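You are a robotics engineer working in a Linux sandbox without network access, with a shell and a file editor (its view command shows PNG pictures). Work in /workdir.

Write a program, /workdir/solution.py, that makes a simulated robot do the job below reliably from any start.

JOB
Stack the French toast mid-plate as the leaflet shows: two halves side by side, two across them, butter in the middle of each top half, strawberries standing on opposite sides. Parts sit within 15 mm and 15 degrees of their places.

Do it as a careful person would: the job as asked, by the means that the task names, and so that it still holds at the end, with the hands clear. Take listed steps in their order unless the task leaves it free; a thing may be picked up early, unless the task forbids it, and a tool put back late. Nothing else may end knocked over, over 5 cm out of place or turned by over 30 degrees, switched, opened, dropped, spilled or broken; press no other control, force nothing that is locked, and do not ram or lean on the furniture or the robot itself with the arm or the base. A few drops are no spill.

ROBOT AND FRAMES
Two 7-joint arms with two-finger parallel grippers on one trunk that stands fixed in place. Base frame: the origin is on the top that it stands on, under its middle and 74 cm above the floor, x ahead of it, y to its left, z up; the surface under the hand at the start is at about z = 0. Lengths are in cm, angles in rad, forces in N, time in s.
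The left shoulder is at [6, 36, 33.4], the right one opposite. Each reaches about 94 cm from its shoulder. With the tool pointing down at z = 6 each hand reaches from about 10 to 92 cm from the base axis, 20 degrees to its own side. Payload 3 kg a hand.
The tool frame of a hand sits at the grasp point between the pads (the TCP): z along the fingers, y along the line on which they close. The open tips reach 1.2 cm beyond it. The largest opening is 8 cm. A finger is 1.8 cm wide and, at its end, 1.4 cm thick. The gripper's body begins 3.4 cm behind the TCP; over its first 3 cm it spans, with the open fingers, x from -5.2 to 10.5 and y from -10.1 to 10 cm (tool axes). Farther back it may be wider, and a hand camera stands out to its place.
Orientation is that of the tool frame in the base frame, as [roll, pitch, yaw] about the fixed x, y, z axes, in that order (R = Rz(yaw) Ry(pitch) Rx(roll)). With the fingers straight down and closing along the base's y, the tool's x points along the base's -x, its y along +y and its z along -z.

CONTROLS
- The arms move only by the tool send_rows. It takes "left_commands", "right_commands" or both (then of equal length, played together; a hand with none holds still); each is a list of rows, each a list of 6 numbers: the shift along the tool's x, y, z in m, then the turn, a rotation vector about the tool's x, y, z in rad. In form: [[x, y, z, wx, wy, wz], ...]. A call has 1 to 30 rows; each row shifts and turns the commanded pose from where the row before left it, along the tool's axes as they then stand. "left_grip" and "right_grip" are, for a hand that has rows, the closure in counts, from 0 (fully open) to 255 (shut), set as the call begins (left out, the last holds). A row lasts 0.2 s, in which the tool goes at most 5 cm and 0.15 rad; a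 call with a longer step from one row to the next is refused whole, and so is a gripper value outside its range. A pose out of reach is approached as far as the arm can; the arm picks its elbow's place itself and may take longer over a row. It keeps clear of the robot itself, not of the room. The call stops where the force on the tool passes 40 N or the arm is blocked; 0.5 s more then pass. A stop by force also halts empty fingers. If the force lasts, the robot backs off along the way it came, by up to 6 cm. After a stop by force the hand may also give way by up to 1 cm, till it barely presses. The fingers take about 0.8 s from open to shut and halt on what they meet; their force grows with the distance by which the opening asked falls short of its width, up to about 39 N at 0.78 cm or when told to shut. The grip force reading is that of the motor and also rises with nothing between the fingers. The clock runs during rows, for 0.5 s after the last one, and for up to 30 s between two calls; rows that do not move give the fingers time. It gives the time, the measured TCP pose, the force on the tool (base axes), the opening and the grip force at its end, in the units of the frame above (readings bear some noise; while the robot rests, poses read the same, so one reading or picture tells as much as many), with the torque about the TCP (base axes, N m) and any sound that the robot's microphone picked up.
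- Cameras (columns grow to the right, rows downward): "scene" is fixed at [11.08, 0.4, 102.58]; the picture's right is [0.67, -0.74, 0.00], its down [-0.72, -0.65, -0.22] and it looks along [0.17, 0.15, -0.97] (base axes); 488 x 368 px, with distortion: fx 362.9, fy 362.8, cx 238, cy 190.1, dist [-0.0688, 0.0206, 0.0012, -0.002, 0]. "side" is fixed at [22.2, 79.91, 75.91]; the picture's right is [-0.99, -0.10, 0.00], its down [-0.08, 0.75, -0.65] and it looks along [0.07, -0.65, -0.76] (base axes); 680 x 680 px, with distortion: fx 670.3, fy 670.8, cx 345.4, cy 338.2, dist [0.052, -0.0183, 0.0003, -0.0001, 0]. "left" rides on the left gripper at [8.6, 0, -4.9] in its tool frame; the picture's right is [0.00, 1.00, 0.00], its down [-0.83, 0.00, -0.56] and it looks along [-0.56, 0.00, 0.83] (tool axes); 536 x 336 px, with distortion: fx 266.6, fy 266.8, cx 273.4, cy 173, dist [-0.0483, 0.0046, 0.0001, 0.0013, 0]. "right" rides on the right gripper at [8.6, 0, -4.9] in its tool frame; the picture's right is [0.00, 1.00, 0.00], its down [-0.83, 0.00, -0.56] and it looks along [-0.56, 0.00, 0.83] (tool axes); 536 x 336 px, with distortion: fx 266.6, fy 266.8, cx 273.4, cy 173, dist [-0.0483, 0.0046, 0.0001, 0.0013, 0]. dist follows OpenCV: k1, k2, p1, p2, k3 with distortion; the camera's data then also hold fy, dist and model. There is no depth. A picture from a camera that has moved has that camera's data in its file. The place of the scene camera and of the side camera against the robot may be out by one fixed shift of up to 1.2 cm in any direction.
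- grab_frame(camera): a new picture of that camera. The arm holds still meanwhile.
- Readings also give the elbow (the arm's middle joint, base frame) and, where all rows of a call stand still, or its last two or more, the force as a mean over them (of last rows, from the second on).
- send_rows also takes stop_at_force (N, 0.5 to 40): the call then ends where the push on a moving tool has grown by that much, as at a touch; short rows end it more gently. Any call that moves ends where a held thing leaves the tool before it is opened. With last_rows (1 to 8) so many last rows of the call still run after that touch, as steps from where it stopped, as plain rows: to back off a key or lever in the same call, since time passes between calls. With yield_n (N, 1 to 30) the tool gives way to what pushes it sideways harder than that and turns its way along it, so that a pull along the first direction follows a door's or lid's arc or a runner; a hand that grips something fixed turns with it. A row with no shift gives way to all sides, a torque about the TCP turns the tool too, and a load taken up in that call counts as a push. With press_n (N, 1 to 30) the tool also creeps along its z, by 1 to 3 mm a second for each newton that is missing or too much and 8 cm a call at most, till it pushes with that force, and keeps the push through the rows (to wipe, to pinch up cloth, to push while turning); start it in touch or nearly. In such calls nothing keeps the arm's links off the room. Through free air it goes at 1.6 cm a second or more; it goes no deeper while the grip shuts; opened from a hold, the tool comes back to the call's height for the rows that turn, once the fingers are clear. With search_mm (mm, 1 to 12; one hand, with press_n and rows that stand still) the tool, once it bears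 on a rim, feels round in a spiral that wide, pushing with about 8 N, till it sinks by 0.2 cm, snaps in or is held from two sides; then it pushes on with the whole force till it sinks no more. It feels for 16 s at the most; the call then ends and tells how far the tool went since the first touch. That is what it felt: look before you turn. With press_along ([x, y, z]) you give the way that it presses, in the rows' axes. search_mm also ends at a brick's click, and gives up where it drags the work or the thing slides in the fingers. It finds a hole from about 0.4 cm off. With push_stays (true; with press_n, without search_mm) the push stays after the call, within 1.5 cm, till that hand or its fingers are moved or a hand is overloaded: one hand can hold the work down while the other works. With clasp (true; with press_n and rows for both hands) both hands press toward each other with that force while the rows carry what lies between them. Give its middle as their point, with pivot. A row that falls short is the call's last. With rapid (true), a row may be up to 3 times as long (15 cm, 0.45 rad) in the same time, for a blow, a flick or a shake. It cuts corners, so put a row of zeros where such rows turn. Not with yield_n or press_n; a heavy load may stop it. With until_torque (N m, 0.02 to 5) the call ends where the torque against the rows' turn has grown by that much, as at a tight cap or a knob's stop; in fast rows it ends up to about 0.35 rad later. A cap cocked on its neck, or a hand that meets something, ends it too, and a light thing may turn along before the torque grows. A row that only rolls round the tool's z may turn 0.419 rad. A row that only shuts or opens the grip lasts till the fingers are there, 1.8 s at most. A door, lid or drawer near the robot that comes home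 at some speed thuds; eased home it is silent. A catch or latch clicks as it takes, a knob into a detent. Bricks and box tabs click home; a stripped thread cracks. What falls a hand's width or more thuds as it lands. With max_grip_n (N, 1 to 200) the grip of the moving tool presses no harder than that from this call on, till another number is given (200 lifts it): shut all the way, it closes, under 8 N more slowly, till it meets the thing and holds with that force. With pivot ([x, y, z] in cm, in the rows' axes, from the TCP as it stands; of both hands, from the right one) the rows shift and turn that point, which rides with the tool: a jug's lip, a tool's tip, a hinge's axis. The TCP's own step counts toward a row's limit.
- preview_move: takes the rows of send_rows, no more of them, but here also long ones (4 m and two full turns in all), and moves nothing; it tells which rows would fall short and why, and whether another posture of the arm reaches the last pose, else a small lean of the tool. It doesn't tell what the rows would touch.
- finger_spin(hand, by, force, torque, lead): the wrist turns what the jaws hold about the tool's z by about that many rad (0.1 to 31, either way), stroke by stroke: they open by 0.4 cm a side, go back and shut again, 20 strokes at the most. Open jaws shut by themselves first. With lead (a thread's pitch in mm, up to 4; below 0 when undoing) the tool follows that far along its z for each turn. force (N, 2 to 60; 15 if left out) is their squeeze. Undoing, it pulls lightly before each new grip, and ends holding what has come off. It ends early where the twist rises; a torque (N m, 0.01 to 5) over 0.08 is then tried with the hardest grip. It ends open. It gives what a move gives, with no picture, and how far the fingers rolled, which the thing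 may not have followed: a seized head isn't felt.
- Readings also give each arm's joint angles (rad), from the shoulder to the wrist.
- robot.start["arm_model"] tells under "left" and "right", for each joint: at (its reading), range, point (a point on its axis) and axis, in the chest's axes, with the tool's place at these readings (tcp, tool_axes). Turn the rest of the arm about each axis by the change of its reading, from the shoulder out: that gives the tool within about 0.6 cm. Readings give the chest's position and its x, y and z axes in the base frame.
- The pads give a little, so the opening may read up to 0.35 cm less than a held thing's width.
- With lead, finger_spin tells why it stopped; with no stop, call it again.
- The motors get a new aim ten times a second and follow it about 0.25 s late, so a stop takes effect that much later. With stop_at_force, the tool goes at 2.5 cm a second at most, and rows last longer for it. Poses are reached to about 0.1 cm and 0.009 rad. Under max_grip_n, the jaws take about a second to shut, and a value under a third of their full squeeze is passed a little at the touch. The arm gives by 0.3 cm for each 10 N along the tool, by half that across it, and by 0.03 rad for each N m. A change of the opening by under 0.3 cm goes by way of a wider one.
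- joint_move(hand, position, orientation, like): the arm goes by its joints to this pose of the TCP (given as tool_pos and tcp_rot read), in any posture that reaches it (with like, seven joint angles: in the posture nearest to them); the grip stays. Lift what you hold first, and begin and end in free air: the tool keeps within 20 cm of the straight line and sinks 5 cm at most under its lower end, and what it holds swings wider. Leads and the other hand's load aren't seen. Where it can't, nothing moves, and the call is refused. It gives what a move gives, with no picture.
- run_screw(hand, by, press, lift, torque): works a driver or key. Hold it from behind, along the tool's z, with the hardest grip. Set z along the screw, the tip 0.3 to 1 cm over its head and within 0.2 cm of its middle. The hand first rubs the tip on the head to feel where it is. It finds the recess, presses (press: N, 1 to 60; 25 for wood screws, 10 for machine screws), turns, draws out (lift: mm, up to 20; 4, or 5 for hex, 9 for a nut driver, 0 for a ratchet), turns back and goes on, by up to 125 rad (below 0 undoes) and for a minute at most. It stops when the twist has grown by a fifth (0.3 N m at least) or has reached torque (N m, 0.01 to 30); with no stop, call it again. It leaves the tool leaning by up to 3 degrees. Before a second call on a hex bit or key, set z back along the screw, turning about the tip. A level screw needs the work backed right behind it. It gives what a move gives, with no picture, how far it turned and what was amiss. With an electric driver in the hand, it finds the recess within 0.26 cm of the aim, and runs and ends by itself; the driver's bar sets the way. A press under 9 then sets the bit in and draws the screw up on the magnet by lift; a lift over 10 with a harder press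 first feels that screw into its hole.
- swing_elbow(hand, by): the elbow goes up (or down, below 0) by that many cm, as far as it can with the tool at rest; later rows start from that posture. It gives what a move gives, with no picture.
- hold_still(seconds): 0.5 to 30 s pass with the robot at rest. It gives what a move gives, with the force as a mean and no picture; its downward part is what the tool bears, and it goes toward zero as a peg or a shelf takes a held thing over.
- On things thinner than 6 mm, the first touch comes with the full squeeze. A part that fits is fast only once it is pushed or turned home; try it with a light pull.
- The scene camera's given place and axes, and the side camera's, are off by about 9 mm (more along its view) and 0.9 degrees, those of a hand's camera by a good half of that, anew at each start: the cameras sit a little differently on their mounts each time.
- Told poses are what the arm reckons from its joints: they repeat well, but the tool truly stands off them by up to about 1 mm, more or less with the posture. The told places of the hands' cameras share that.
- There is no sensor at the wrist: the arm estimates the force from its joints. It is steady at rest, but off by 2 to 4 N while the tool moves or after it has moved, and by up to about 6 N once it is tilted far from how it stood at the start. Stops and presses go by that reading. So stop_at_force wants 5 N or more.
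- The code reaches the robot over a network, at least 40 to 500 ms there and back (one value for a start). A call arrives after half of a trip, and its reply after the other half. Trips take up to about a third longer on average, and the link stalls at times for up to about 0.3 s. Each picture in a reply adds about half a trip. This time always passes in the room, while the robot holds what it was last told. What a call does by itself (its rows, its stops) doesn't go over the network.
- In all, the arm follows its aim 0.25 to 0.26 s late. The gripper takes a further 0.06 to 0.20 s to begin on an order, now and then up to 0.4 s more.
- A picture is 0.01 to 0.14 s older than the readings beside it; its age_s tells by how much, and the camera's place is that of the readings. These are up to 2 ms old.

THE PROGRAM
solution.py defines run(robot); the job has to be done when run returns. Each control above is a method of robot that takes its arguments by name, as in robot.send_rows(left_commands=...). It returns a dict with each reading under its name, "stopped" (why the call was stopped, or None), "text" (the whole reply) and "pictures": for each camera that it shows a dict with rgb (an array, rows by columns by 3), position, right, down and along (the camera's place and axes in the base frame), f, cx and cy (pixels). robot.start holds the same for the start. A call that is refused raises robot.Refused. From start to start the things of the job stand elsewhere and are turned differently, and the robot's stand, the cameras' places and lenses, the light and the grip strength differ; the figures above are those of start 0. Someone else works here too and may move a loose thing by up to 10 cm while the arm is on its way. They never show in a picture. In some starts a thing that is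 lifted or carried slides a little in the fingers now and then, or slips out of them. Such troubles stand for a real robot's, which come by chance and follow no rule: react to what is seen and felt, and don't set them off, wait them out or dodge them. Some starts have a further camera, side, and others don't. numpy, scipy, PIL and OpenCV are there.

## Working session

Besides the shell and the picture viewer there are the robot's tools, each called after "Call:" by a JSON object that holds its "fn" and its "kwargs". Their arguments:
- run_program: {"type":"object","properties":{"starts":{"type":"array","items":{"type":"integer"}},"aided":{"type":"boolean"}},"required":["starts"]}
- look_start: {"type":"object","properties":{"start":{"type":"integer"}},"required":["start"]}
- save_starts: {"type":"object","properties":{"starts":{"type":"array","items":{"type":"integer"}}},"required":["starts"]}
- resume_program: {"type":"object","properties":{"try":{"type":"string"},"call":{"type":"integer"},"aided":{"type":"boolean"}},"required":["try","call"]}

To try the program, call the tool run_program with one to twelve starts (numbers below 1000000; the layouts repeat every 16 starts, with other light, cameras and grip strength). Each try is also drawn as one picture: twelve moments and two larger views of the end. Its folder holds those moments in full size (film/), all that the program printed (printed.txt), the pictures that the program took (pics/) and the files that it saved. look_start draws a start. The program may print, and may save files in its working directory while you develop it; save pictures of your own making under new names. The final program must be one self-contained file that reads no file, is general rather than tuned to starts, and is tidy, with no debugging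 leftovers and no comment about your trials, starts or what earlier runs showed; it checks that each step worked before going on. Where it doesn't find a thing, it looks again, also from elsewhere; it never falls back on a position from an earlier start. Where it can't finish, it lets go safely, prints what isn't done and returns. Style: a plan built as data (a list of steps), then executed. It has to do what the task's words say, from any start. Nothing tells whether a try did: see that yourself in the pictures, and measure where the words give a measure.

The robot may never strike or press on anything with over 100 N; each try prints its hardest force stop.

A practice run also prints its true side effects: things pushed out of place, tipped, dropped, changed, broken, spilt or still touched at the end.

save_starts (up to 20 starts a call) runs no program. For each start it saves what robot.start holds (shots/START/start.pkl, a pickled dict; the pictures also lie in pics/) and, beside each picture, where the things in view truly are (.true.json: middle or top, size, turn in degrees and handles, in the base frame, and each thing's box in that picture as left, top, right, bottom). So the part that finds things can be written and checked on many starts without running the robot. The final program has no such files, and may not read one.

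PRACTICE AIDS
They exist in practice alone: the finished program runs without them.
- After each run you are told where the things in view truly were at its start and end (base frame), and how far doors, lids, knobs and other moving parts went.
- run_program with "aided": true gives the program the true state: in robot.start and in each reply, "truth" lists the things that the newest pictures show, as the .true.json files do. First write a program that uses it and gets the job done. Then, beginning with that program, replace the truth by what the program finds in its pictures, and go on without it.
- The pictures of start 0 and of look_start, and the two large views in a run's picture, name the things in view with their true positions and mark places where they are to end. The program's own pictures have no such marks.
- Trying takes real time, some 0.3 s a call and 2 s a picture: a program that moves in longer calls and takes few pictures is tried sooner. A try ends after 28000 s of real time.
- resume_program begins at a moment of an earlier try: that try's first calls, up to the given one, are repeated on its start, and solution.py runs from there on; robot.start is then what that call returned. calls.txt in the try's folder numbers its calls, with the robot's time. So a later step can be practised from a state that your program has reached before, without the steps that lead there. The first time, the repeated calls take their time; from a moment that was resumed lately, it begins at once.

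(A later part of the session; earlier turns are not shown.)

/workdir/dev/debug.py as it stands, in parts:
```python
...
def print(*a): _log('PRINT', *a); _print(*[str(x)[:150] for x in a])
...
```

Call:
{"fn": "run_program", "kwargs": {"starts": [900000,900017,900034,900053,900071,900088,900106,900123,900141,900175]}}

```text
start 900000: the program ran to its end; ended at 777 s after 474 calls; force stops 0; side effects: none; picture: runs/028_start900000/film.png
truly, at the start (base frame, cm): breakfast plate middle [29.2, 12.6, 1.1], turned -81.0 degrees; french toast half middle [36.5, 50.7, 1.6], turned -134.0 degrees; french toast half middle [34.3, 37.1, 1.6], turned -134.0 degrees; butter piece middle [29.8, -25.3, 0.8], turned -111.0 degrees; hulled strawberry middle [27.5, -7.9, 3.0], turned 52.0 degrees; french toast half middle [28.6, 42.8, 1.6], turned -136.0 degrees; french toast half middle [42.2, 45.0, 1.6], turned -137.0 degrees; butter piece middle [15.8, -9.4, 0.8], turned -14.0 degrees; hulled strawberry middle [19.5, -25.2, 1.3], turned 117.0 degrees; large skillet middle [41.4, 49.9, 3.6], turned -135.0 degrees; serving leaflet middle [62.0, 23.0, 13.3], turned -90.0 degrees; orange napkin middle [52.0, -8.6, 0.7], its own corners [[38.8, -12.6, 0.1], [64.5, -13.5, 0.1], [65.1, -0.2, 0.1], [38.9, -2.8, 0.1]], 46% lying open
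truly, at the end (base frame, cm): breakfast plate middle [29.2, 12.6, 1.1], turned -81.0 degrees; french toast half middle [29.2, 9.9, 3.8], turned 180.0 degrees; french toast half middle [31.7, 12.5, 1.6], turned 90.0 degrees; butter piece middle [29.2, 15.3, 5.7], turned -90.0 degrees; hulled strawberry middle [29.1, 4.9, 2.3], turned -87.0 degrees; french toast half middle [29.2, 15.4, 3.8], turned -180.0 degrees; french toast half middle [26.4, 12.8, 1.6], turned -90.0 degrees; butter piece middle [29.0, 9.9, 5.7], turned 0.0 degrees; hulled strawberry middle [29.1, 20.4, 2.3], turned -158.0 degrees; folded yellow t-shirt middle [41.5, -65.5, 3.1], turned -89.0 degrees; folded yellow t-shirt middle [42.5, -65.1, 1.0], turned -91.0 degrees; teal t-shirt middle [13.9, -65.9, 3.3], its own corners (two of the hem, then the upper outer ends) [[18.4, -65.3, 0.3], [14.3, -64.7, 0.1], [9.2, -58.7, 0.1], [15.8, -76.1, 0.1]], the middle of its top edge [8.5, -67.3, 0.7], 21% lying open; large skillet middle [41.4, 49.9, 3.6], turned -135.0 degrees
Setback in the step 'set down the right top half': stopped in row 9 (left hand): the held thing left the tool; the commanded pose is now the measured one
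The French toast is stacked.

start 900017: the program ran to its end; ended at 707 s after 437 calls; force stops 0; side effects: none; picture: runs/028_start900017/film.png
truly, at the start (base frame, cm): breakfast plate middle [30.5, 4.1, 1.1], turned -94.0 degrees; french toast half middle [36.9, 40.9, 1.6], turned -136.0 degrees; french toast half middle [34.1, 27.5, 1.6], turned -136.0 degrees; butter piece middle [23.1, -13.0, 1.5], turned -176.0 degrees; hulled strawberry middle [32.3, -19.5, 3.0], turned 95.0 degrees; french toast half middle [28.7, 33.3, 1.6], turned -138.0 degrees; french toast half middle [42.3, 35.1, 1.6], turned -139.0 degrees; butter piece middle [15.0, -21.4, 0.8], turned -160.0 degrees; hulled strawberry middle [34.8, -29.5, 1.8], turned -118.0 degrees; serving leaflet middle [62.1, 16.9, 13.3], turned -90.0 degrees; orange napkin middle [52.0, -18.6, 0.7], its own corners [[38.8, -22.5, 0.1], [64.5, -23.5, 0.1], [65.1, -10.2, 0.1], [38.9, -12.7, 0.1]], 46% lying open; large skillet middle [41.7, 39.9, 3.6], turned -137.0 degrees; striped towel middle [50.9, -42.3, 0.5], its own corners [[43.3, -28.0, 0.1], [42.4, -56.3, 0.1], [62.6, -56.4, 0.1], [60.4, -27.9, 0.1]], 48% lying open; garnish board middle [26.2, -23.0, 0.6], turned 0.0 degrees
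truly, at the end (base frame, cm): breakfast plate middle [30.5, 4.1, 1.1], turned -94.0 degrees; french toast half middle [30.4, 1.5, 3.8], turned -180.0 degrees; french toast half middle [33.1, 4.1, 1.6], turned -90.0 degrees; butter piece middle [30.4, 6.8, 5.7], turned 180.0 degrees; hulled strawberry middle [30.4, -3.7, 2.3], turned -124.0 degrees; french toast half middle [30.4, 6.9, 3.8], turned -180.0 degrees; french toast half middle [27.7, 4.1, 1.6], turned -90.0 degrees; butter piece middle [30.5, 1.4, 5.7], turned 180.0 degrees; hulled strawberry middle [30.4, 11.9, 2.3], turned -29.0 degrees; folded yellow t-shirt middle [41.5, -75.5, 3.1], turned -89.0 degrees; folded yellow t-shirt middle [42.5, -75.0, 1.0], turned -91.0 degrees; teal t-shirt middle [13.9, -75.9, 3.3], its own corners (two of the hem, then the upper outer ends) [[18.4, -75.3, 0.3], [14.3, -74.6, 0.1], [9.2, -68.7, 0.1], [15.8, -86.1, 0.1]], the middle of its top edge [8.5, -77.3, 0.7], 21% lying open; large skillet middle [41.7, 39.9, 3.6], turned -137.0 degrees; striped towel middle [50.9, -42.3, 0.5], its own corners [[43.3, -28.0, 0.1], [42.4, -56.3, 0.1], [62.6, -56.4, 0.1], [60.4, -27.9, 0.1]], 48% lying open
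Setback in the step 'set down the left top half': the toast half does not seem to be where it was
The French toast is stacked.

start 900034: the program ran to its end; ended at 714 s after 436 calls; force stops 0; side effects: none; picture: runs/028_start900034/film.png
truly, at the start (base frame, cm): breakfast plate middle [32.6, 14.4, 1.1], turned -93.0 degrees; french toast half middle [36.5, 50.7, 1.6], turned -133.0 degrees; french toast half middle [34.3, 37.1, 1.6], turned -134.0 degrees; butter piece middle [15.2, 9.8, 0.8], turned 113.0 degrees; hulled strawberry middle [18.9, -24.7, 1.8], turned 88.0 degrees; french toast half middle [28.6, 42.8, 1.6], turned -136.0 degrees; french toast half middle [42.2, 45.0, 1.6], turned -137.0 degrees; butter piece middle [13.6, -9.0, 0.8], turned 129.0 degrees; hulled strawberry middle [20.3, -17.4, 3.0], turned 176.0 degrees; orange napkin middle [52.0, -8.6, 0.7], its own corners [[38.8, -12.5, 0.1], [64.5, -13.5, 0.1], [65.1, -0.2, 0.1], [38.9, -2.7, 0.1]], 46% lying open; large skillet middle [41.3, 49.9, 3.6], turned -135.0 degrees; serving leaflet middle [63.0, 26.7, 13.3], turned -89.0 degrees; garnish board middle [26.5, -15.8, 0.6], turned -16.0 degrees; striped towel middle [50.9, -32.3, 0.5], its own corners [[43.3, -18.0, 0.1], [42.4, -46.3, 0.1], [62.6, -46.4, 0.1], [60.4, -17.9, 0.1]], 48% lying open
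truly, at the end (base frame, cm): breakfast plate middle [32.6, 14.4, 1.1], turned -93.0 degrees; french toast half middle [35.2, 14.6, 1.6], turned -90.0 degrees; french toast half middle [32.6, 17.1, 3.8], turned 180.0 degrees; butter piece middle [32.5, 11.7, 5.7], turned 90.0 degrees; hulled strawberry middle [32.4, 22.2, 2.3], turned 103.0 degrees; french toast half middle [32.6, 11.6, 3.8], turned -180.0 degrees; french toast half middle [29.7, 14.5, 1.6], turned -90.0 degrees; butter piece middle [32.5, 17.1, 5.7], turned 90.0 degrees; hulled strawberry middle [32.4, 6.6, 2.3], turned 28.0 degrees; folded yellow t-shirt middle [41.5, -65.5, 3.1], turned -89.0 degrees; folded yellow t-shirt middle [42.5, -65.0, 1.0], turned -91.0 degrees; teal t-shirt middle [13.9, -65.9, 3.3], its own corners (two of the hem, then the upper outer ends) [[18.4, -65.3, 0.3], [14.3, -64.6, 0.1], [9.2, -58.7, 0.1], [15.8, -76.1, 0.1]], the middle of its top edge [8.5, -67.3, 0.7], 21% lying open; large skillet middle [41.3, 49.9, 3.6], turned -135.0 degrees
Setback in the step 'set down the near bottom half': stopped in row 8 (left hand): the held thing left the tool; the commanded pose is now the measured one
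Setback in the step 'set down the right top half': the toast half does not seem to be where it was
The French toast is stacked.

start 900053: the program ran to its end; ended at 752 s after 478 calls; force stops 0; side effects: none; picture: runs/028_start900053/film.png
truly, at the start (base frame, cm): breakfast plate middle [31.4, 16.1, 1.1], turned -89.0 degrees; french toast half middle [36.5, 50.7, 1.6], turned -133.0 degrees; french toast half middle [34.3, 37.1, 1.6], turned -134.0 degrees; butter piece middle [26.6, -18.6, 2.0], turned 82.0 degrees; hulled strawberry middle [14.4, -17.9, 1.8], turned 131.0 degrees; french toast half middle [28.6, 42.8, 1.6], turned -136.0 degrees; french toast half middle [42.2, 45.0, 1.6], turned -137.0 degrees; butter piece middle [13.4, 3.1, 0.8], turned -139.0 degrees; hulled strawberry middle [35.1, -27.4, 1.8], turned 26.0 degrees; large skillet middle [41.3, 49.9, 3.6], turned -135.0 degrees; serving leaflet middle [62.6, 22.3, 13.3], turned -92.0 degrees; orange napkin middle [52.0, -8.6, 0.7], its own corners [[38.8, -12.5, 0.1], [64.5, -13.5, 0.1], [65.1, -0.2, 0.1], [38.9, -2.7, 0.1]], 46% lying open
truly, at the end (base frame, cm): breakfast plate middle [31.4, 16.1, 1.1], turned -89.0 degrees; french toast half middle [34.1, 16.1, 1.6], turned -90.0 degrees; french toast half middle [31.2, 18.9, 3.8], turned 180.0 degrees; butter piece middle [31.4, 18.8, 5.7], turned 90.0 degrees; hulled strawberry middle [31.3, 24.0, 2.3], turned 116.0 degrees; french toast half middle [31.3, 13.5, 3.8], turned -180.0 degrees; french toast half middle [28.7, 16.3, 1.6], turned 90.0 degrees; butter piece middle [31.4, 13.5, 5.7], turned 180.0 degrees; hulled strawberry middle [31.4, 8.4, 2.3], turned -60.0 degrees; folded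 yellow t-shirt middle [41.5, -65.5, 3.1], turned -89.0 degrees; folded yellow t-shirt middle [42.5, -65.0, 1.0], turned -91.0 degrees; teal t-shirt middle [13.9, -65.9, 3.3], its own corners (two of the hem, then the upper outer ends) [[18.4, -65.3, 0.3], [14.3, -64.6, 0.1], [9.2, -58.7, 0.1], [15.8, -76.1, 0.1]], the middle of its top edge [8.5, -67.3, 0.7], 21% lying open; large skillet middle [41.3, 49.9, 3.6], turned -135.0 degrees
Setback in the step 'set down the far bottom half': stopped in row 25 (left hand): the held thing left the tool; the commanded pose is now the measured one
Setback in the step 'set down the right top half': the toast half does not seem to be where it was
Setback in the step 'set down the left top half': stopped in row 7 (left hand): the held thing left the tool; the commanded pose is now the measured one
The French toast is stacked.

start 900071: the program ran to its end; ended at 732 s after 476 calls; force stops 0; side effects: none; picture: runs/028_start900071/film.png
truly, at the start (base frame, cm): breakfast plate middle [30.5, 4.6, 1.1], turned -90.0 degrees; french toast half middle [36.5, 40.7, 1.6], turned -133.0 degrees; french toast half middle [34.3, 27.1, 1.6], turned -134.0 degrees; butter piece middle [24.4, -15.4, 2.0], turned -112.0 degrees; hulled strawberry middle [23.0, -35.9, 1.3], turned -26.0 degrees; french toast half middle [28.6, 32.8, 1.6], turned -136.0 degrees; french toast half middle [42.2, 35.0, 1.6], turned -137.0 degrees; butter piece middle [35.1, -14.6, 0.8], turned -97.0 degrees; hulled strawberry middle [16.1, -12.1, 1.8], turned -142.0 degrees; serving leaflet middle [62.2, 12.2, 13.3], turned -88.0 degrees; large skillet middle [41.3, 39.9, 3.6], turned -135.0 degrees; orange napkin middle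 [52.0, -18.6, 0.7], its own corners [[38.8, -22.5, 0.1], [64.5, -23.5, 0.1], [65.1, -10.2, 0.1], [38.9, -12.7, 0.1]], 46% lying open
truly, at the end (base frame, cm): breakfast plate middle [30.5, 4.6, 1.1], turned -90.0 degrees; french toast half middle [30.6, 7.2, 3.8], turned 180.0 degrees; french toast half middle [33.3, 4.7, 1.6], turned -90.0 degrees; butter piece middle [30.5, 7.3, 5.7], turned -90.0 degrees; hulled strawberry middle [30.6, 12.4, 2.3], turned 18.0 degrees; french toast half middle [30.7, 1.9, 3.8], turned -180.0 degrees; french toast half middle [27.8, 4.5, 1.6], turned -90.0 degrees; butter piece middle [30.5, 1.9, 5.7], turned -90.0 degrees; hulled strawberry middle [30.6, -3.3, 2.3], turned 170.0 degrees; folded yellow t-shirt middle [41.5, -75.5, 3.1], turned -89.0 degrees; folded yellow t-shirt middle [42.5, -75.0, 1.0], turned -91.0 degrees; teal t-shirt middle [13.9, -75.9, 3.3], its own corners (two of the hem, then the upper outer ends) [[18.4, -75.3, 0.3], [14.3, -74.6, 0.1], [9.2, -68.7, 0.1], [15.8, -86.1, 0.1]], the middle of its top edge [8.5, -77.3, 0.7], 21% lying open; large skillet middle [41.3, 39.9, 3.6], turned -135.0 degrees; striped towel middle [50.9, -42.3, 0.5], its own corners [[43.3, -28.0, 0.1], [42.4, -56.3, 0.1], [62.6, -56.4, 0.1], [60.4, -27.9, 0.1]], 48% lying open
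Setback in the step 'set down the right top half': the toast half does not seem to be where it was
The French toast is stacked.

start 900088: the program ran to its end; ended at 750 s after 443 calls; force stops 0; side effects: none; picture: runs/028_start900088/film.png
truly, at the start (base frame, cm): breakfast plate middle [32.0, 13.5, 1.1], turned -90.0 degrees; french toast half middle [36.5, 50.7, 1.6], turned -133.0 degrees; french toast half middle [34.3, 37.1, 1.6], turned -134.0 degrees; butter piece middle [32.9, -13.8, 2.0], turned 133.0 degrees; hulled strawberry middle [14.9, 10.5, 1.8], turned -77.0 degrees; french toast half middle [28.6, 42.8, 1.6], turned -136.0 degrees; french toast half middle [42.2, 45.0, 1.6], turned -137.0 degrees; butter piece middle [15.6, -22.4, 0.8], turned 143.0 degrees; hulled strawberry middle [17.4, 0.1, 1.3], turned 8.0 degrees; large skillet middle [41.3, 49.9, 3.6], turned -135.0 degrees; serving leaflet middle [62.4, 23.1, 13.3], turned -87.0 degrees; orange napkin middle [52.0, -8.6, 0.7], its own corners [[38.8, -12.5, 0.1], [64.5, -13.5, 0.1], [65.1, -0.2, 0.1], [38.9, -2.7, 0.1]], 46% lying open
truly, at the end (base frame, cm): breakfast plate middle [32.0, 13.5, 1.1], turned -90.0 degrees; french toast half middle [32.1, 10.7, 3.8], turned -180.0 degrees; french toast half middle [34.6, 13.3, 1.6], turned 90.0 degrees; butter piece middle [31.9, 10.9, 5.7], turned 90.0 degrees; hulled strawberry middle [31.9, 5.6, 2.3], turned -61.0 degrees; french toast half middle [31.9, 16.2, 3.8], turned 180.0 degrees; french toast half middle [29.3, 13.6, 1.6], turned -90.0 degrees; butter piece middle [31.8, 16.2, 5.7], turned -180.0 degrees; hulled strawberry middle [32.0, 21.4, 2.3], turned -73.0 degrees; folded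 yellow t-shirt middle [41.5, -65.5, 3.1], turned -89.0 degrees; folded yellow t-shirt middle [42.5, -65.0, 1.0], turned -91.0 degrees; teal t-shirt middle [13.9, -65.9, 3.3], its own corners (two of the hem, then the upper outer ends) [[18.4, -65.3, 0.3], [14.3, -64.6, 0.1], [9.2, -58.7, 0.1], [15.8, -76.1, 0.1]], the middle of its top edge [8.5, -67.3, 0.7], 21% lying open; large skillet middle [41.3, 49.9, 3.6], turned -135.0 degrees
The French toast is stacked.

start 900106: the program ran to its end; ended at 646 s after 424 calls; force stops 0; side effects: none; picture: runs/028_start900106/film.png
truly, at the start (base frame, cm): breakfast plate middle [30.5, 12.9, 1.1], turned -92.0 degrees; french toast half middle [36.5, 50.7, 1.6], turned -134.0 degrees; french toast half middle [34.3, 37.1, 1.6], turned -134.0 degrees; butter piece middle [28.2, -5.9, 2.0], turned 102.0 degrees; hulled strawberry middle [15.0, -20.9, 1.8], turned -117.0 degrees; french toast half middle [28.6, 42.8, 1.6], turned -136.0 degrees; french toast half middle [42.2, 45.0, 1.6], turned -137.0 degrees; butter piece middle [14.2, -14.8, 0.8], turned -15.0 degrees; hulled strawberry middle [13.9, -8.2, 1.8], turned -166.0 degrees; serving leaflet middle [62.9, 25.2, 13.3], turned -91.0 degrees; orange napkin middle [52.0, -8.6, 0.7], its own corners [[38.8, -12.6, 0.1], [64.5, -13.5, 0.1], [65.1, -0.2, 0.1], [38.9, -2.8, 0.1]], 46% lying open; large skillet middle [41.4, 49.9, 3.6], turned -135.0 degrees; garnish board middle [26.4, -12.9, 0.6], turned 0.0 degrees
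truly, at the end (base frame, cm): breakfast plate middle [30.5, 12.9, 1.1], turned -92.0 degrees; french toast half middle [33.1, 13.1, 1.6], turned -90.0 degrees; french toast half middle [30.4, 15.7, 3.8], turned -180.0 degrees; butter piece middle [30.3, 10.3, 5.7], turned 90.0 degrees; hulled strawberry middle [30.3, 20.7, 2.3], turned -82.0 degrees; french toast half middle [30.2, 10.3, 3.8], turned 180.0 degrees; french toast half middle [27.7, 12.9, 1.6], turned -90.0 degrees; butter piece middle [30.5, 15.6, 5.7], turned 1.0 degrees; hulled strawberry middle [30.4, 5.1, 2.3], turned 81.0 degrees; folded yellow t-shirt middle [41.5, -65.5, 3.1], turned -89.0 degrees; folded yellow t-shirt middle [42.5, -65.1, 1.0], turned -91.0 degrees; teal t-shirt middle [13.9, -65.9, 3.3], its own corners (two of the hem, then the upper outer ends) [[18.4, -65.3, 0.3], [14.3, -64.7, 0.1], [9.2, -58.7, 0.1], [15.8, -76.1, 0.1]], the middle of its top edge [8.5, -67.3, 0.7], 21% lying open; large skillet middle [41.4, 49.9, 3.6], turned -135.0 degrees
Setback in the step 'set down the right top half': the toast half does not seem to be where it was
Setback in the step 'lay butter on the left top half': the butter does not seem to be where it was
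The French toast is stacked.

start 900123: the program ran to its end; ended at 636 s after 393 calls; force stops 0; side effects: none; picture: runs/028_start900123/film.png
truly, at the start (base frame, cm): breakfast plate middle [32.7, 3.0, 1.1], turned -92.0 degrees; french toast half middle [36.5, 40.7, 1.6], turned -133.0 degrees; french toast half middle [34.3, 27.1, 1.6], turned -134.0 degrees; butter piece middle [12.9, -13.6, 0.8], turned 35.0 degrees; hulled strawberry middle [31.1, -20.3, 3.0], turned -46.0 degrees; french toast half middle [28.6, 32.8, 1.6], turned -136.0 degrees; french toast half middle [42.2, 35.0, 1.6], turned -137.0 degrees; butter piece middle [22.5, -23.9, 2.0], turned 62.0 degrees; hulled strawberry middle [12.8, -21.1, 1.8], turned 13.0 degrees; orange napkin middle [52.0, -18.6, 0.7], its own corners [[38.8, -22.5, 0.1], [64.5, -23.5, 0.1], [65.1, -10.2, 0.1], [38.9, -12.7, 0.1]], 46% lying open; serving leaflet middle [62.1, 13.8, 13.3], turned -93.0 degrees; large skillet middle [41.3, 39.9, 3.6], turned -135.0 degrees; striped towel middle [50.9, -42.3, 0.5], its own corners [[43.3, -28.0, 0.1], [42.4, -56.3, 0.1], [62.6, -56.4, 0.1], [60.4, -27.9, 0.1]], 48% lying open; garnish board middle [25.0, -24.6, 0.6], turned 7.0 degrees
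truly, at the end (base frame, cm): breakfast plate middle [32.7, 3.0, 1.1], turned -92.0 degrees; french toast half middle [32.7, 0.2, 3.8], turned -180.0 degrees; french toast half middle [35.3, 2.9, 1.6], turned -90.0 degrees; butter piece middle [32.8, 5.7, 5.7], turned 0.0 degrees; hulled strawberry middle [32.8, -4.8, 2.3], turned 94.0 degrees; french toast half middle [32.8, 5.7, 3.8], turned -180.0 degrees; french toast half middle [30.0, 3.1, 1.6], turned -90.0 degrees; butter piece middle [32.7, 0.0, 5.7], turned 90.0 degrees; hulled strawberry middle [32.7, 10.8, 2.3], turned 10.0 degrees; folded yellow t-shirt middle [41.5, -75.5, 3.1], turned -89.0 degrees; folded yellow t-shirt middle [42.5, -75.0, 1.0], turned -91.0 degrees; teal t-shirt middle [13.9, -75.9, 3.3], its own corners (two of the hem, then the upper outer ends) [[18.4, -75.3, 0.3], [14.3, -74.6, 0.1], [9.2, -68.7, 0.1], [15.8, -86.1, 0.1]], the middle of its top edge [8.5, -77.3, 0.7], 21% lying open; large skillet middle [41.3, 39.9, 3.6], turned -135.0 degrees; striped towel middle [50.9, -42.3, 0.5], its own corners [[43.3, -28.0, 0.1], [42.4, -56.3, 0.1], [62.6, -56.4, 0.1], [60.4, -27.9, 0.1]], 48% lying open
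The French toast is stacked.

start 900141: the program ran to its end; ended at 842 s after 483 calls; force stops 0; side effects: none; picture: runs/028_start900141/film.png
truly, at the start (base frame, cm): breakfast plate middle [31.2, -16.2, 1.1], turned -94.0 degrees; french toast half middle [36.5, 20.7, 1.6], turned -133.0 degrees; french toast half middle [34.3, 7.1, 1.6], turned -134.0 degrees; butter piece middle [17.6, -49.3, 1.3], turned 98.0 degrees; hulled strawberry middle [22.7, -55.6, 1.3], turned 42.0 degrees; french toast half middle [19.4, 7.5, 1.1], turned -56.0 degrees; french toast half middle [42.2, 15.0, 1.6], turned -137.0 degrees; butter piece middle [15.6, -53.8, 0.8], turned 89.0 degrees; hulled strawberry middle [32.3, -34.8, 3.0], turned -49.0 degrees; serving leaflet middle [62.2, -6.0, 13.3], turned -92.0 degrees; teal t-shirt middle [13.9, -95.9, 3.3], its own corners (two of the hem, then the upper outer ends) [[18.4, -95.3, 0.3], [14.3, -94.6, 0.1], [9.2, -88.7, 0.1], [15.9, -106.1, 0.1]], the middle of its top edge [8.5, -97.3, 0.7], 21% lying open; orange napkin middle [52.0, -38.6, 0.7], its own corners [[38.8, -42.5, 0.1], [64.5, -43.5, 0.1], [65.1, -30.2, 0.1], [38.9, -32.7, 0.1]], 46% lying open; large skillet middle [41.4, 19.9, 3.6], turned -135.0 degrees
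truly, at the end (base frame, cm): breakfast plate middle [31.2, -16.2, 1.1], turned -94.0 degrees; french toast half middle [31.4, -18.9, 3.8], turned 180.0 degrees; french toast half middle [28.7, -16.1, 1.6], turned -90.0 degrees; butter piece middle [31.7, -13.5, 5.7], turned 89.0 degrees; hulled strawberry middle [31.5, -8.4, 2.3], turned -154.0 degrees; french toast half middle [31.5, -13.5, 3.8], turned -180.0 degrees; french toast half middle [34.2, -16.1, 1.6], turned -90.0 degrees; butter piece middle [31.5, -19.0, 5.7], turned -90.0 degrees; hulled strawberry middle [31.5, -23.9, 2.3], turned -170.0 degrees; striped towel middle [51.0, -62.3, 0.5], its own corners [[43.3, -48.0, 0.1], [42.4, -76.3, 0.1], [62.6, -76.4, 0.1], [60.4, -47.9, 0.1]], 48% lying open; garnish board middle [26.2, -43.0, 0.6], turned 0.0 degrees
Setback in the step 'stand a strawberry on the left': the strawberry does not seem to be where it was
The French toast is stacked.

start 900175: the program ran to its end; ended at 712 s after 414 calls; force stops 0; side effects: none; picture: runs/028_start900175/film.png
truly, at the start (base frame, cm): breakfast plate middle [32.6, 13.2, 1.1], turned -98.0 degrees; french toast half middle [36.5, 50.7, 1.6], turned -134.0 degrees; french toast half middle [34.3, 37.1, 1.6], turned -134.0 degrees; butter piece middle [32.9, -16.2, 2.0], turned 171.0 degrees; hulled strawberry middle [20.3, -4.8, 3.0], turned 168.0 degrees; french toast half middle [28.6, 42.8, 1.6], turned -136.0 degrees; french toast half middle [42.2, 45.0, 1.6], turned -137.0 degrees; butter piece middle [22.3, -22.8, 1.4], turned 99.0 degrees; hulled strawberry middle [14.4, -23.1, 1.8], turned 94.0 degrees; large skillet middle [41.4, 49.9, 3.6], turned -135.0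 degrees; orange napkin middle [52.0, -8.6, 0.7], its own corners [[38.8, -12.6, 0.1], [64.5, -13.5, 0.1], [65.1, -0.2, 0.1], [38.9, -2.8, 0.1]], 46% lying open; serving leaflet middle [62.0, 25.4, 13.3], turned -90.0 degrees; striped towel middle [50.9, -32.3, 0.5], its own corners [[43.3, -18.0, 0.1], [42.4, -46.3, 0.1], [62.6, -46.4, 0.1], [60.4, -17.9, 0.1]], 48% lying open; garnish board middle [26.4, -12.5, 0.6], turned 2.0 degrees
truly, at the end (base frame, cm): breakfast plate middle [32.6, 13.2, 1.1], turned -98.0 degrees; french toast half middle [35.3, 13.2, 1.6], turned -90.0 degrees; french toast half middle [32.7, 15.9, 3.8], turned -180.0 degrees; butter piece middle [32.4, 10.5, 5.7], turned -180.0 degrees; hulled strawberry middle [32.6, 5.2, 2.3], turned -58.0 degrees; french toast half middle [32.7, 10.5, 3.8], turned 180.0 degrees; french toast half middle [29.9, 13.2, 1.6], turned -90.0 degrees; butter piece middle [32.6, 16.0, 5.7], turned 0.0 degrees; hulled strawberry middle [32.4, 20.9, 2.3], turned 121.0 degrees; folded yellow t-shirt middle [41.5, -65.5, 3.1], turned -89.0 degrees; folded yellow t-shirt middle [42.5, -65.1, 1.0], turned -91.0 degrees; large skillet middle [41.4, 49.9, 3.6], turned -135.0 degrees; teal t-shirt middle [13.9, -65.9, 3.3], its own corners (two of the hem, then the upper outer ends) [[18.4, -65.3, 0.3], [14.3, -64.7, 0.1], [9.2, -58.7, 0.1], [15.8, -76.1, 0.1]], the middle of its top edge [8.5, -67.3, 0.7], 21% lying open
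The French toast is stacked.
```

```bash
cd /workdir; cat > dev/score.py <<'E'
import numpy as np
# plate; toasts (x,y,z,yaw); butter; berries -- copied from the true end states
R={900000:((29.2,12.6),[(29.2,9.9,3.8,180),(31.7,12.5,1.6,90),(29.2,15.4,3.8,180),(26.4,12.8,1.6,-90),(29.2,15.3,5.7,-90),(29.0,9.9,5.7,0),(29.1,4.9,2.3,0),(29.1,20.4,2.3,0)]),
900017:((30.5,4.1),[(30.4,1.5,3.8,180),(33.1,4.1,1.6,-90),(30.4,6.8,5.7,180),(30.4,-3.7,2.3,0),(30.4,6.9,3.8,180),(27.7,4.1,1.6,-90),(30.5,1.4,5.7,180),(30.4,11.9,2.3,0)]),
900034:((32.6,14.4),[(35.2,14.6,1.6,-90),(32.6,17.1,3.8,180),(32.5,11.7,5.7,90),(32.4,22.2,2.3,0),(32.6,11.6,3.8,180),(29.7,14.5,1.6,-90),(32.5,17.1,5.7,90),(32.4,6.6,2.3,0)]),
900053:((31.4,16.1),[(34.1,16.1,1.6,-90),(31.2,18.9,3.8,180),(31.4,18.8,5.7,90),(31.3,24.0,2.3,0),(31.3,13.5,3.8,180),(28.7,16.3,1.6,90),(31.4,13.5,5.7,180),(31.4,8.4,2.3,0)]),
900071:((30.5,4.6),[(30.6,7.2,3.8,180),(33.3,4.7,1.6,-90),(30.5,7.3,5.7,-90),(30.6,12.4,2.3,0),(30.7,1.9,3.8,180),(27.8,4.5,1.6,-90),(30.5,1.9,5.7,-90),(30.6,-3.3,2.3,0)]),
900088:((32.0,13.5),[(32.1,10.7,3.8,180),(34.6,13.3,1.6,90),(31.9,10.9,5.7,90),(31.9,5.6,2.3,0),(31.9,16.2,3.8,180),(29.3,13.6,1.6,-90),(31.8,16.2,5.7,180),(32.0,21.4,2.3,0)]),
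900106:((30.5,12.9),[(33.1,13.1,1.6,-90),(30.4,15.7,3.8,180),(30.3,10.3,5.7,90),(30.3,20.7,2.3,0),(30.2,10.3,3.8,180),(27.7,12.9,1.6,-90),(30.5,15.6,5.7,1),(30.4,5.1,2.3,0)]),
900123:((32.7,3.0),[(32.7,0.2,3.8,180),(35.3,2.9,1.6,-90),(32.8,5.7,5.7,0),(32.8,-4.8,2.3,0),(32.8,5.7,3.8,180),(30.0,3.1,1.6,-90),(32.7,0.0,5.7,90),(32.7,10.8,2.3,0)]),
900141:((31.2,-16.2),[(31.4,-18.9,3.8,180),(28.7,-16.1,1.6,-90),(31.7,-13.5,5.7,89),(31.5,-8.4,2.3,0),(31.5,-13.5,3.8,180),(34.2,-16.1,1.6,-90),(31.5,-19.0,5.7,-90),(31.5,-23.9,2.3,0)]),
900175:((32.6,13.2),[(35.3,13.2,1.6,-90),(32.7,15.9,3.8,180),(32.4,10.5,5.7,180),(32.6,5.2,2.3,0),(32.7,10.5,3.8,180),(29.9,13.2,1.6,-90),(32.6,16.0,5.7,0),(32.4,20.9,2.3,0)])}
P=np.array([(-2.7,0,1.6),(2.7,0,1.6),(0,-2.7,3.8),(0,2.7,3.8),(0,-2.7,5.7),(0,2.7,5.7),(0,-7.8,2.3),(0,7.8,2.3)])
for s,(c,ps) in R.items():
    a=np.array(ps); d=np.linalg.norm(a[:,None,:3]-[*c,0]-P,axis=2)
    print(s,'all places filled',len(set(d.argmin(1)))==8,'worst mm',round(10*d.min(1).max(),1),'worst deg',np.abs((a[:,3]+45)%90-45).max())
E
python3 dev/score.py; ls runs/028_start900053; cat runs/028_start900053/printed.txt
```

```text
900000 all places filled True worst mm 2.2 worst deg 0.0
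900017 all places filled True worst mm 1.4 worst deg 0.0
900034 all places filled True worst mm 2.2 worst deg 0.0
900053 all places filled True worst mm 2.2 worst deg 0.0
900071 all places filled True worst mm 2.0 worst deg 0.0
900088 all places filled True worst mm 2.2 worst deg 0.0
900106 all places filled True worst mm 3.2 worst deg 1.0
900123 all places filled True worst mm 3.0 worst deg 0.0
900141 all places filled True worst mm 5.0 worst deg 1.0
900175 all places filled True worst mm 2.2 worst deg 0.0
calls.txt
film
film.png
pics
printed.txt
solution.py
Setback in the step 'set down the far bottom half': stopped in row 25 (left hand): the held thing left the tool; the commanded pose is now the measured one
Setback in the step 'set down the right top half': the toast half does not seem to be where it was
Setback in the step 'set down the left top half': stopped in row 7 (left hand): the held thing left the tool; the commanded pose is now the measured one
The French toast is stacked.
```

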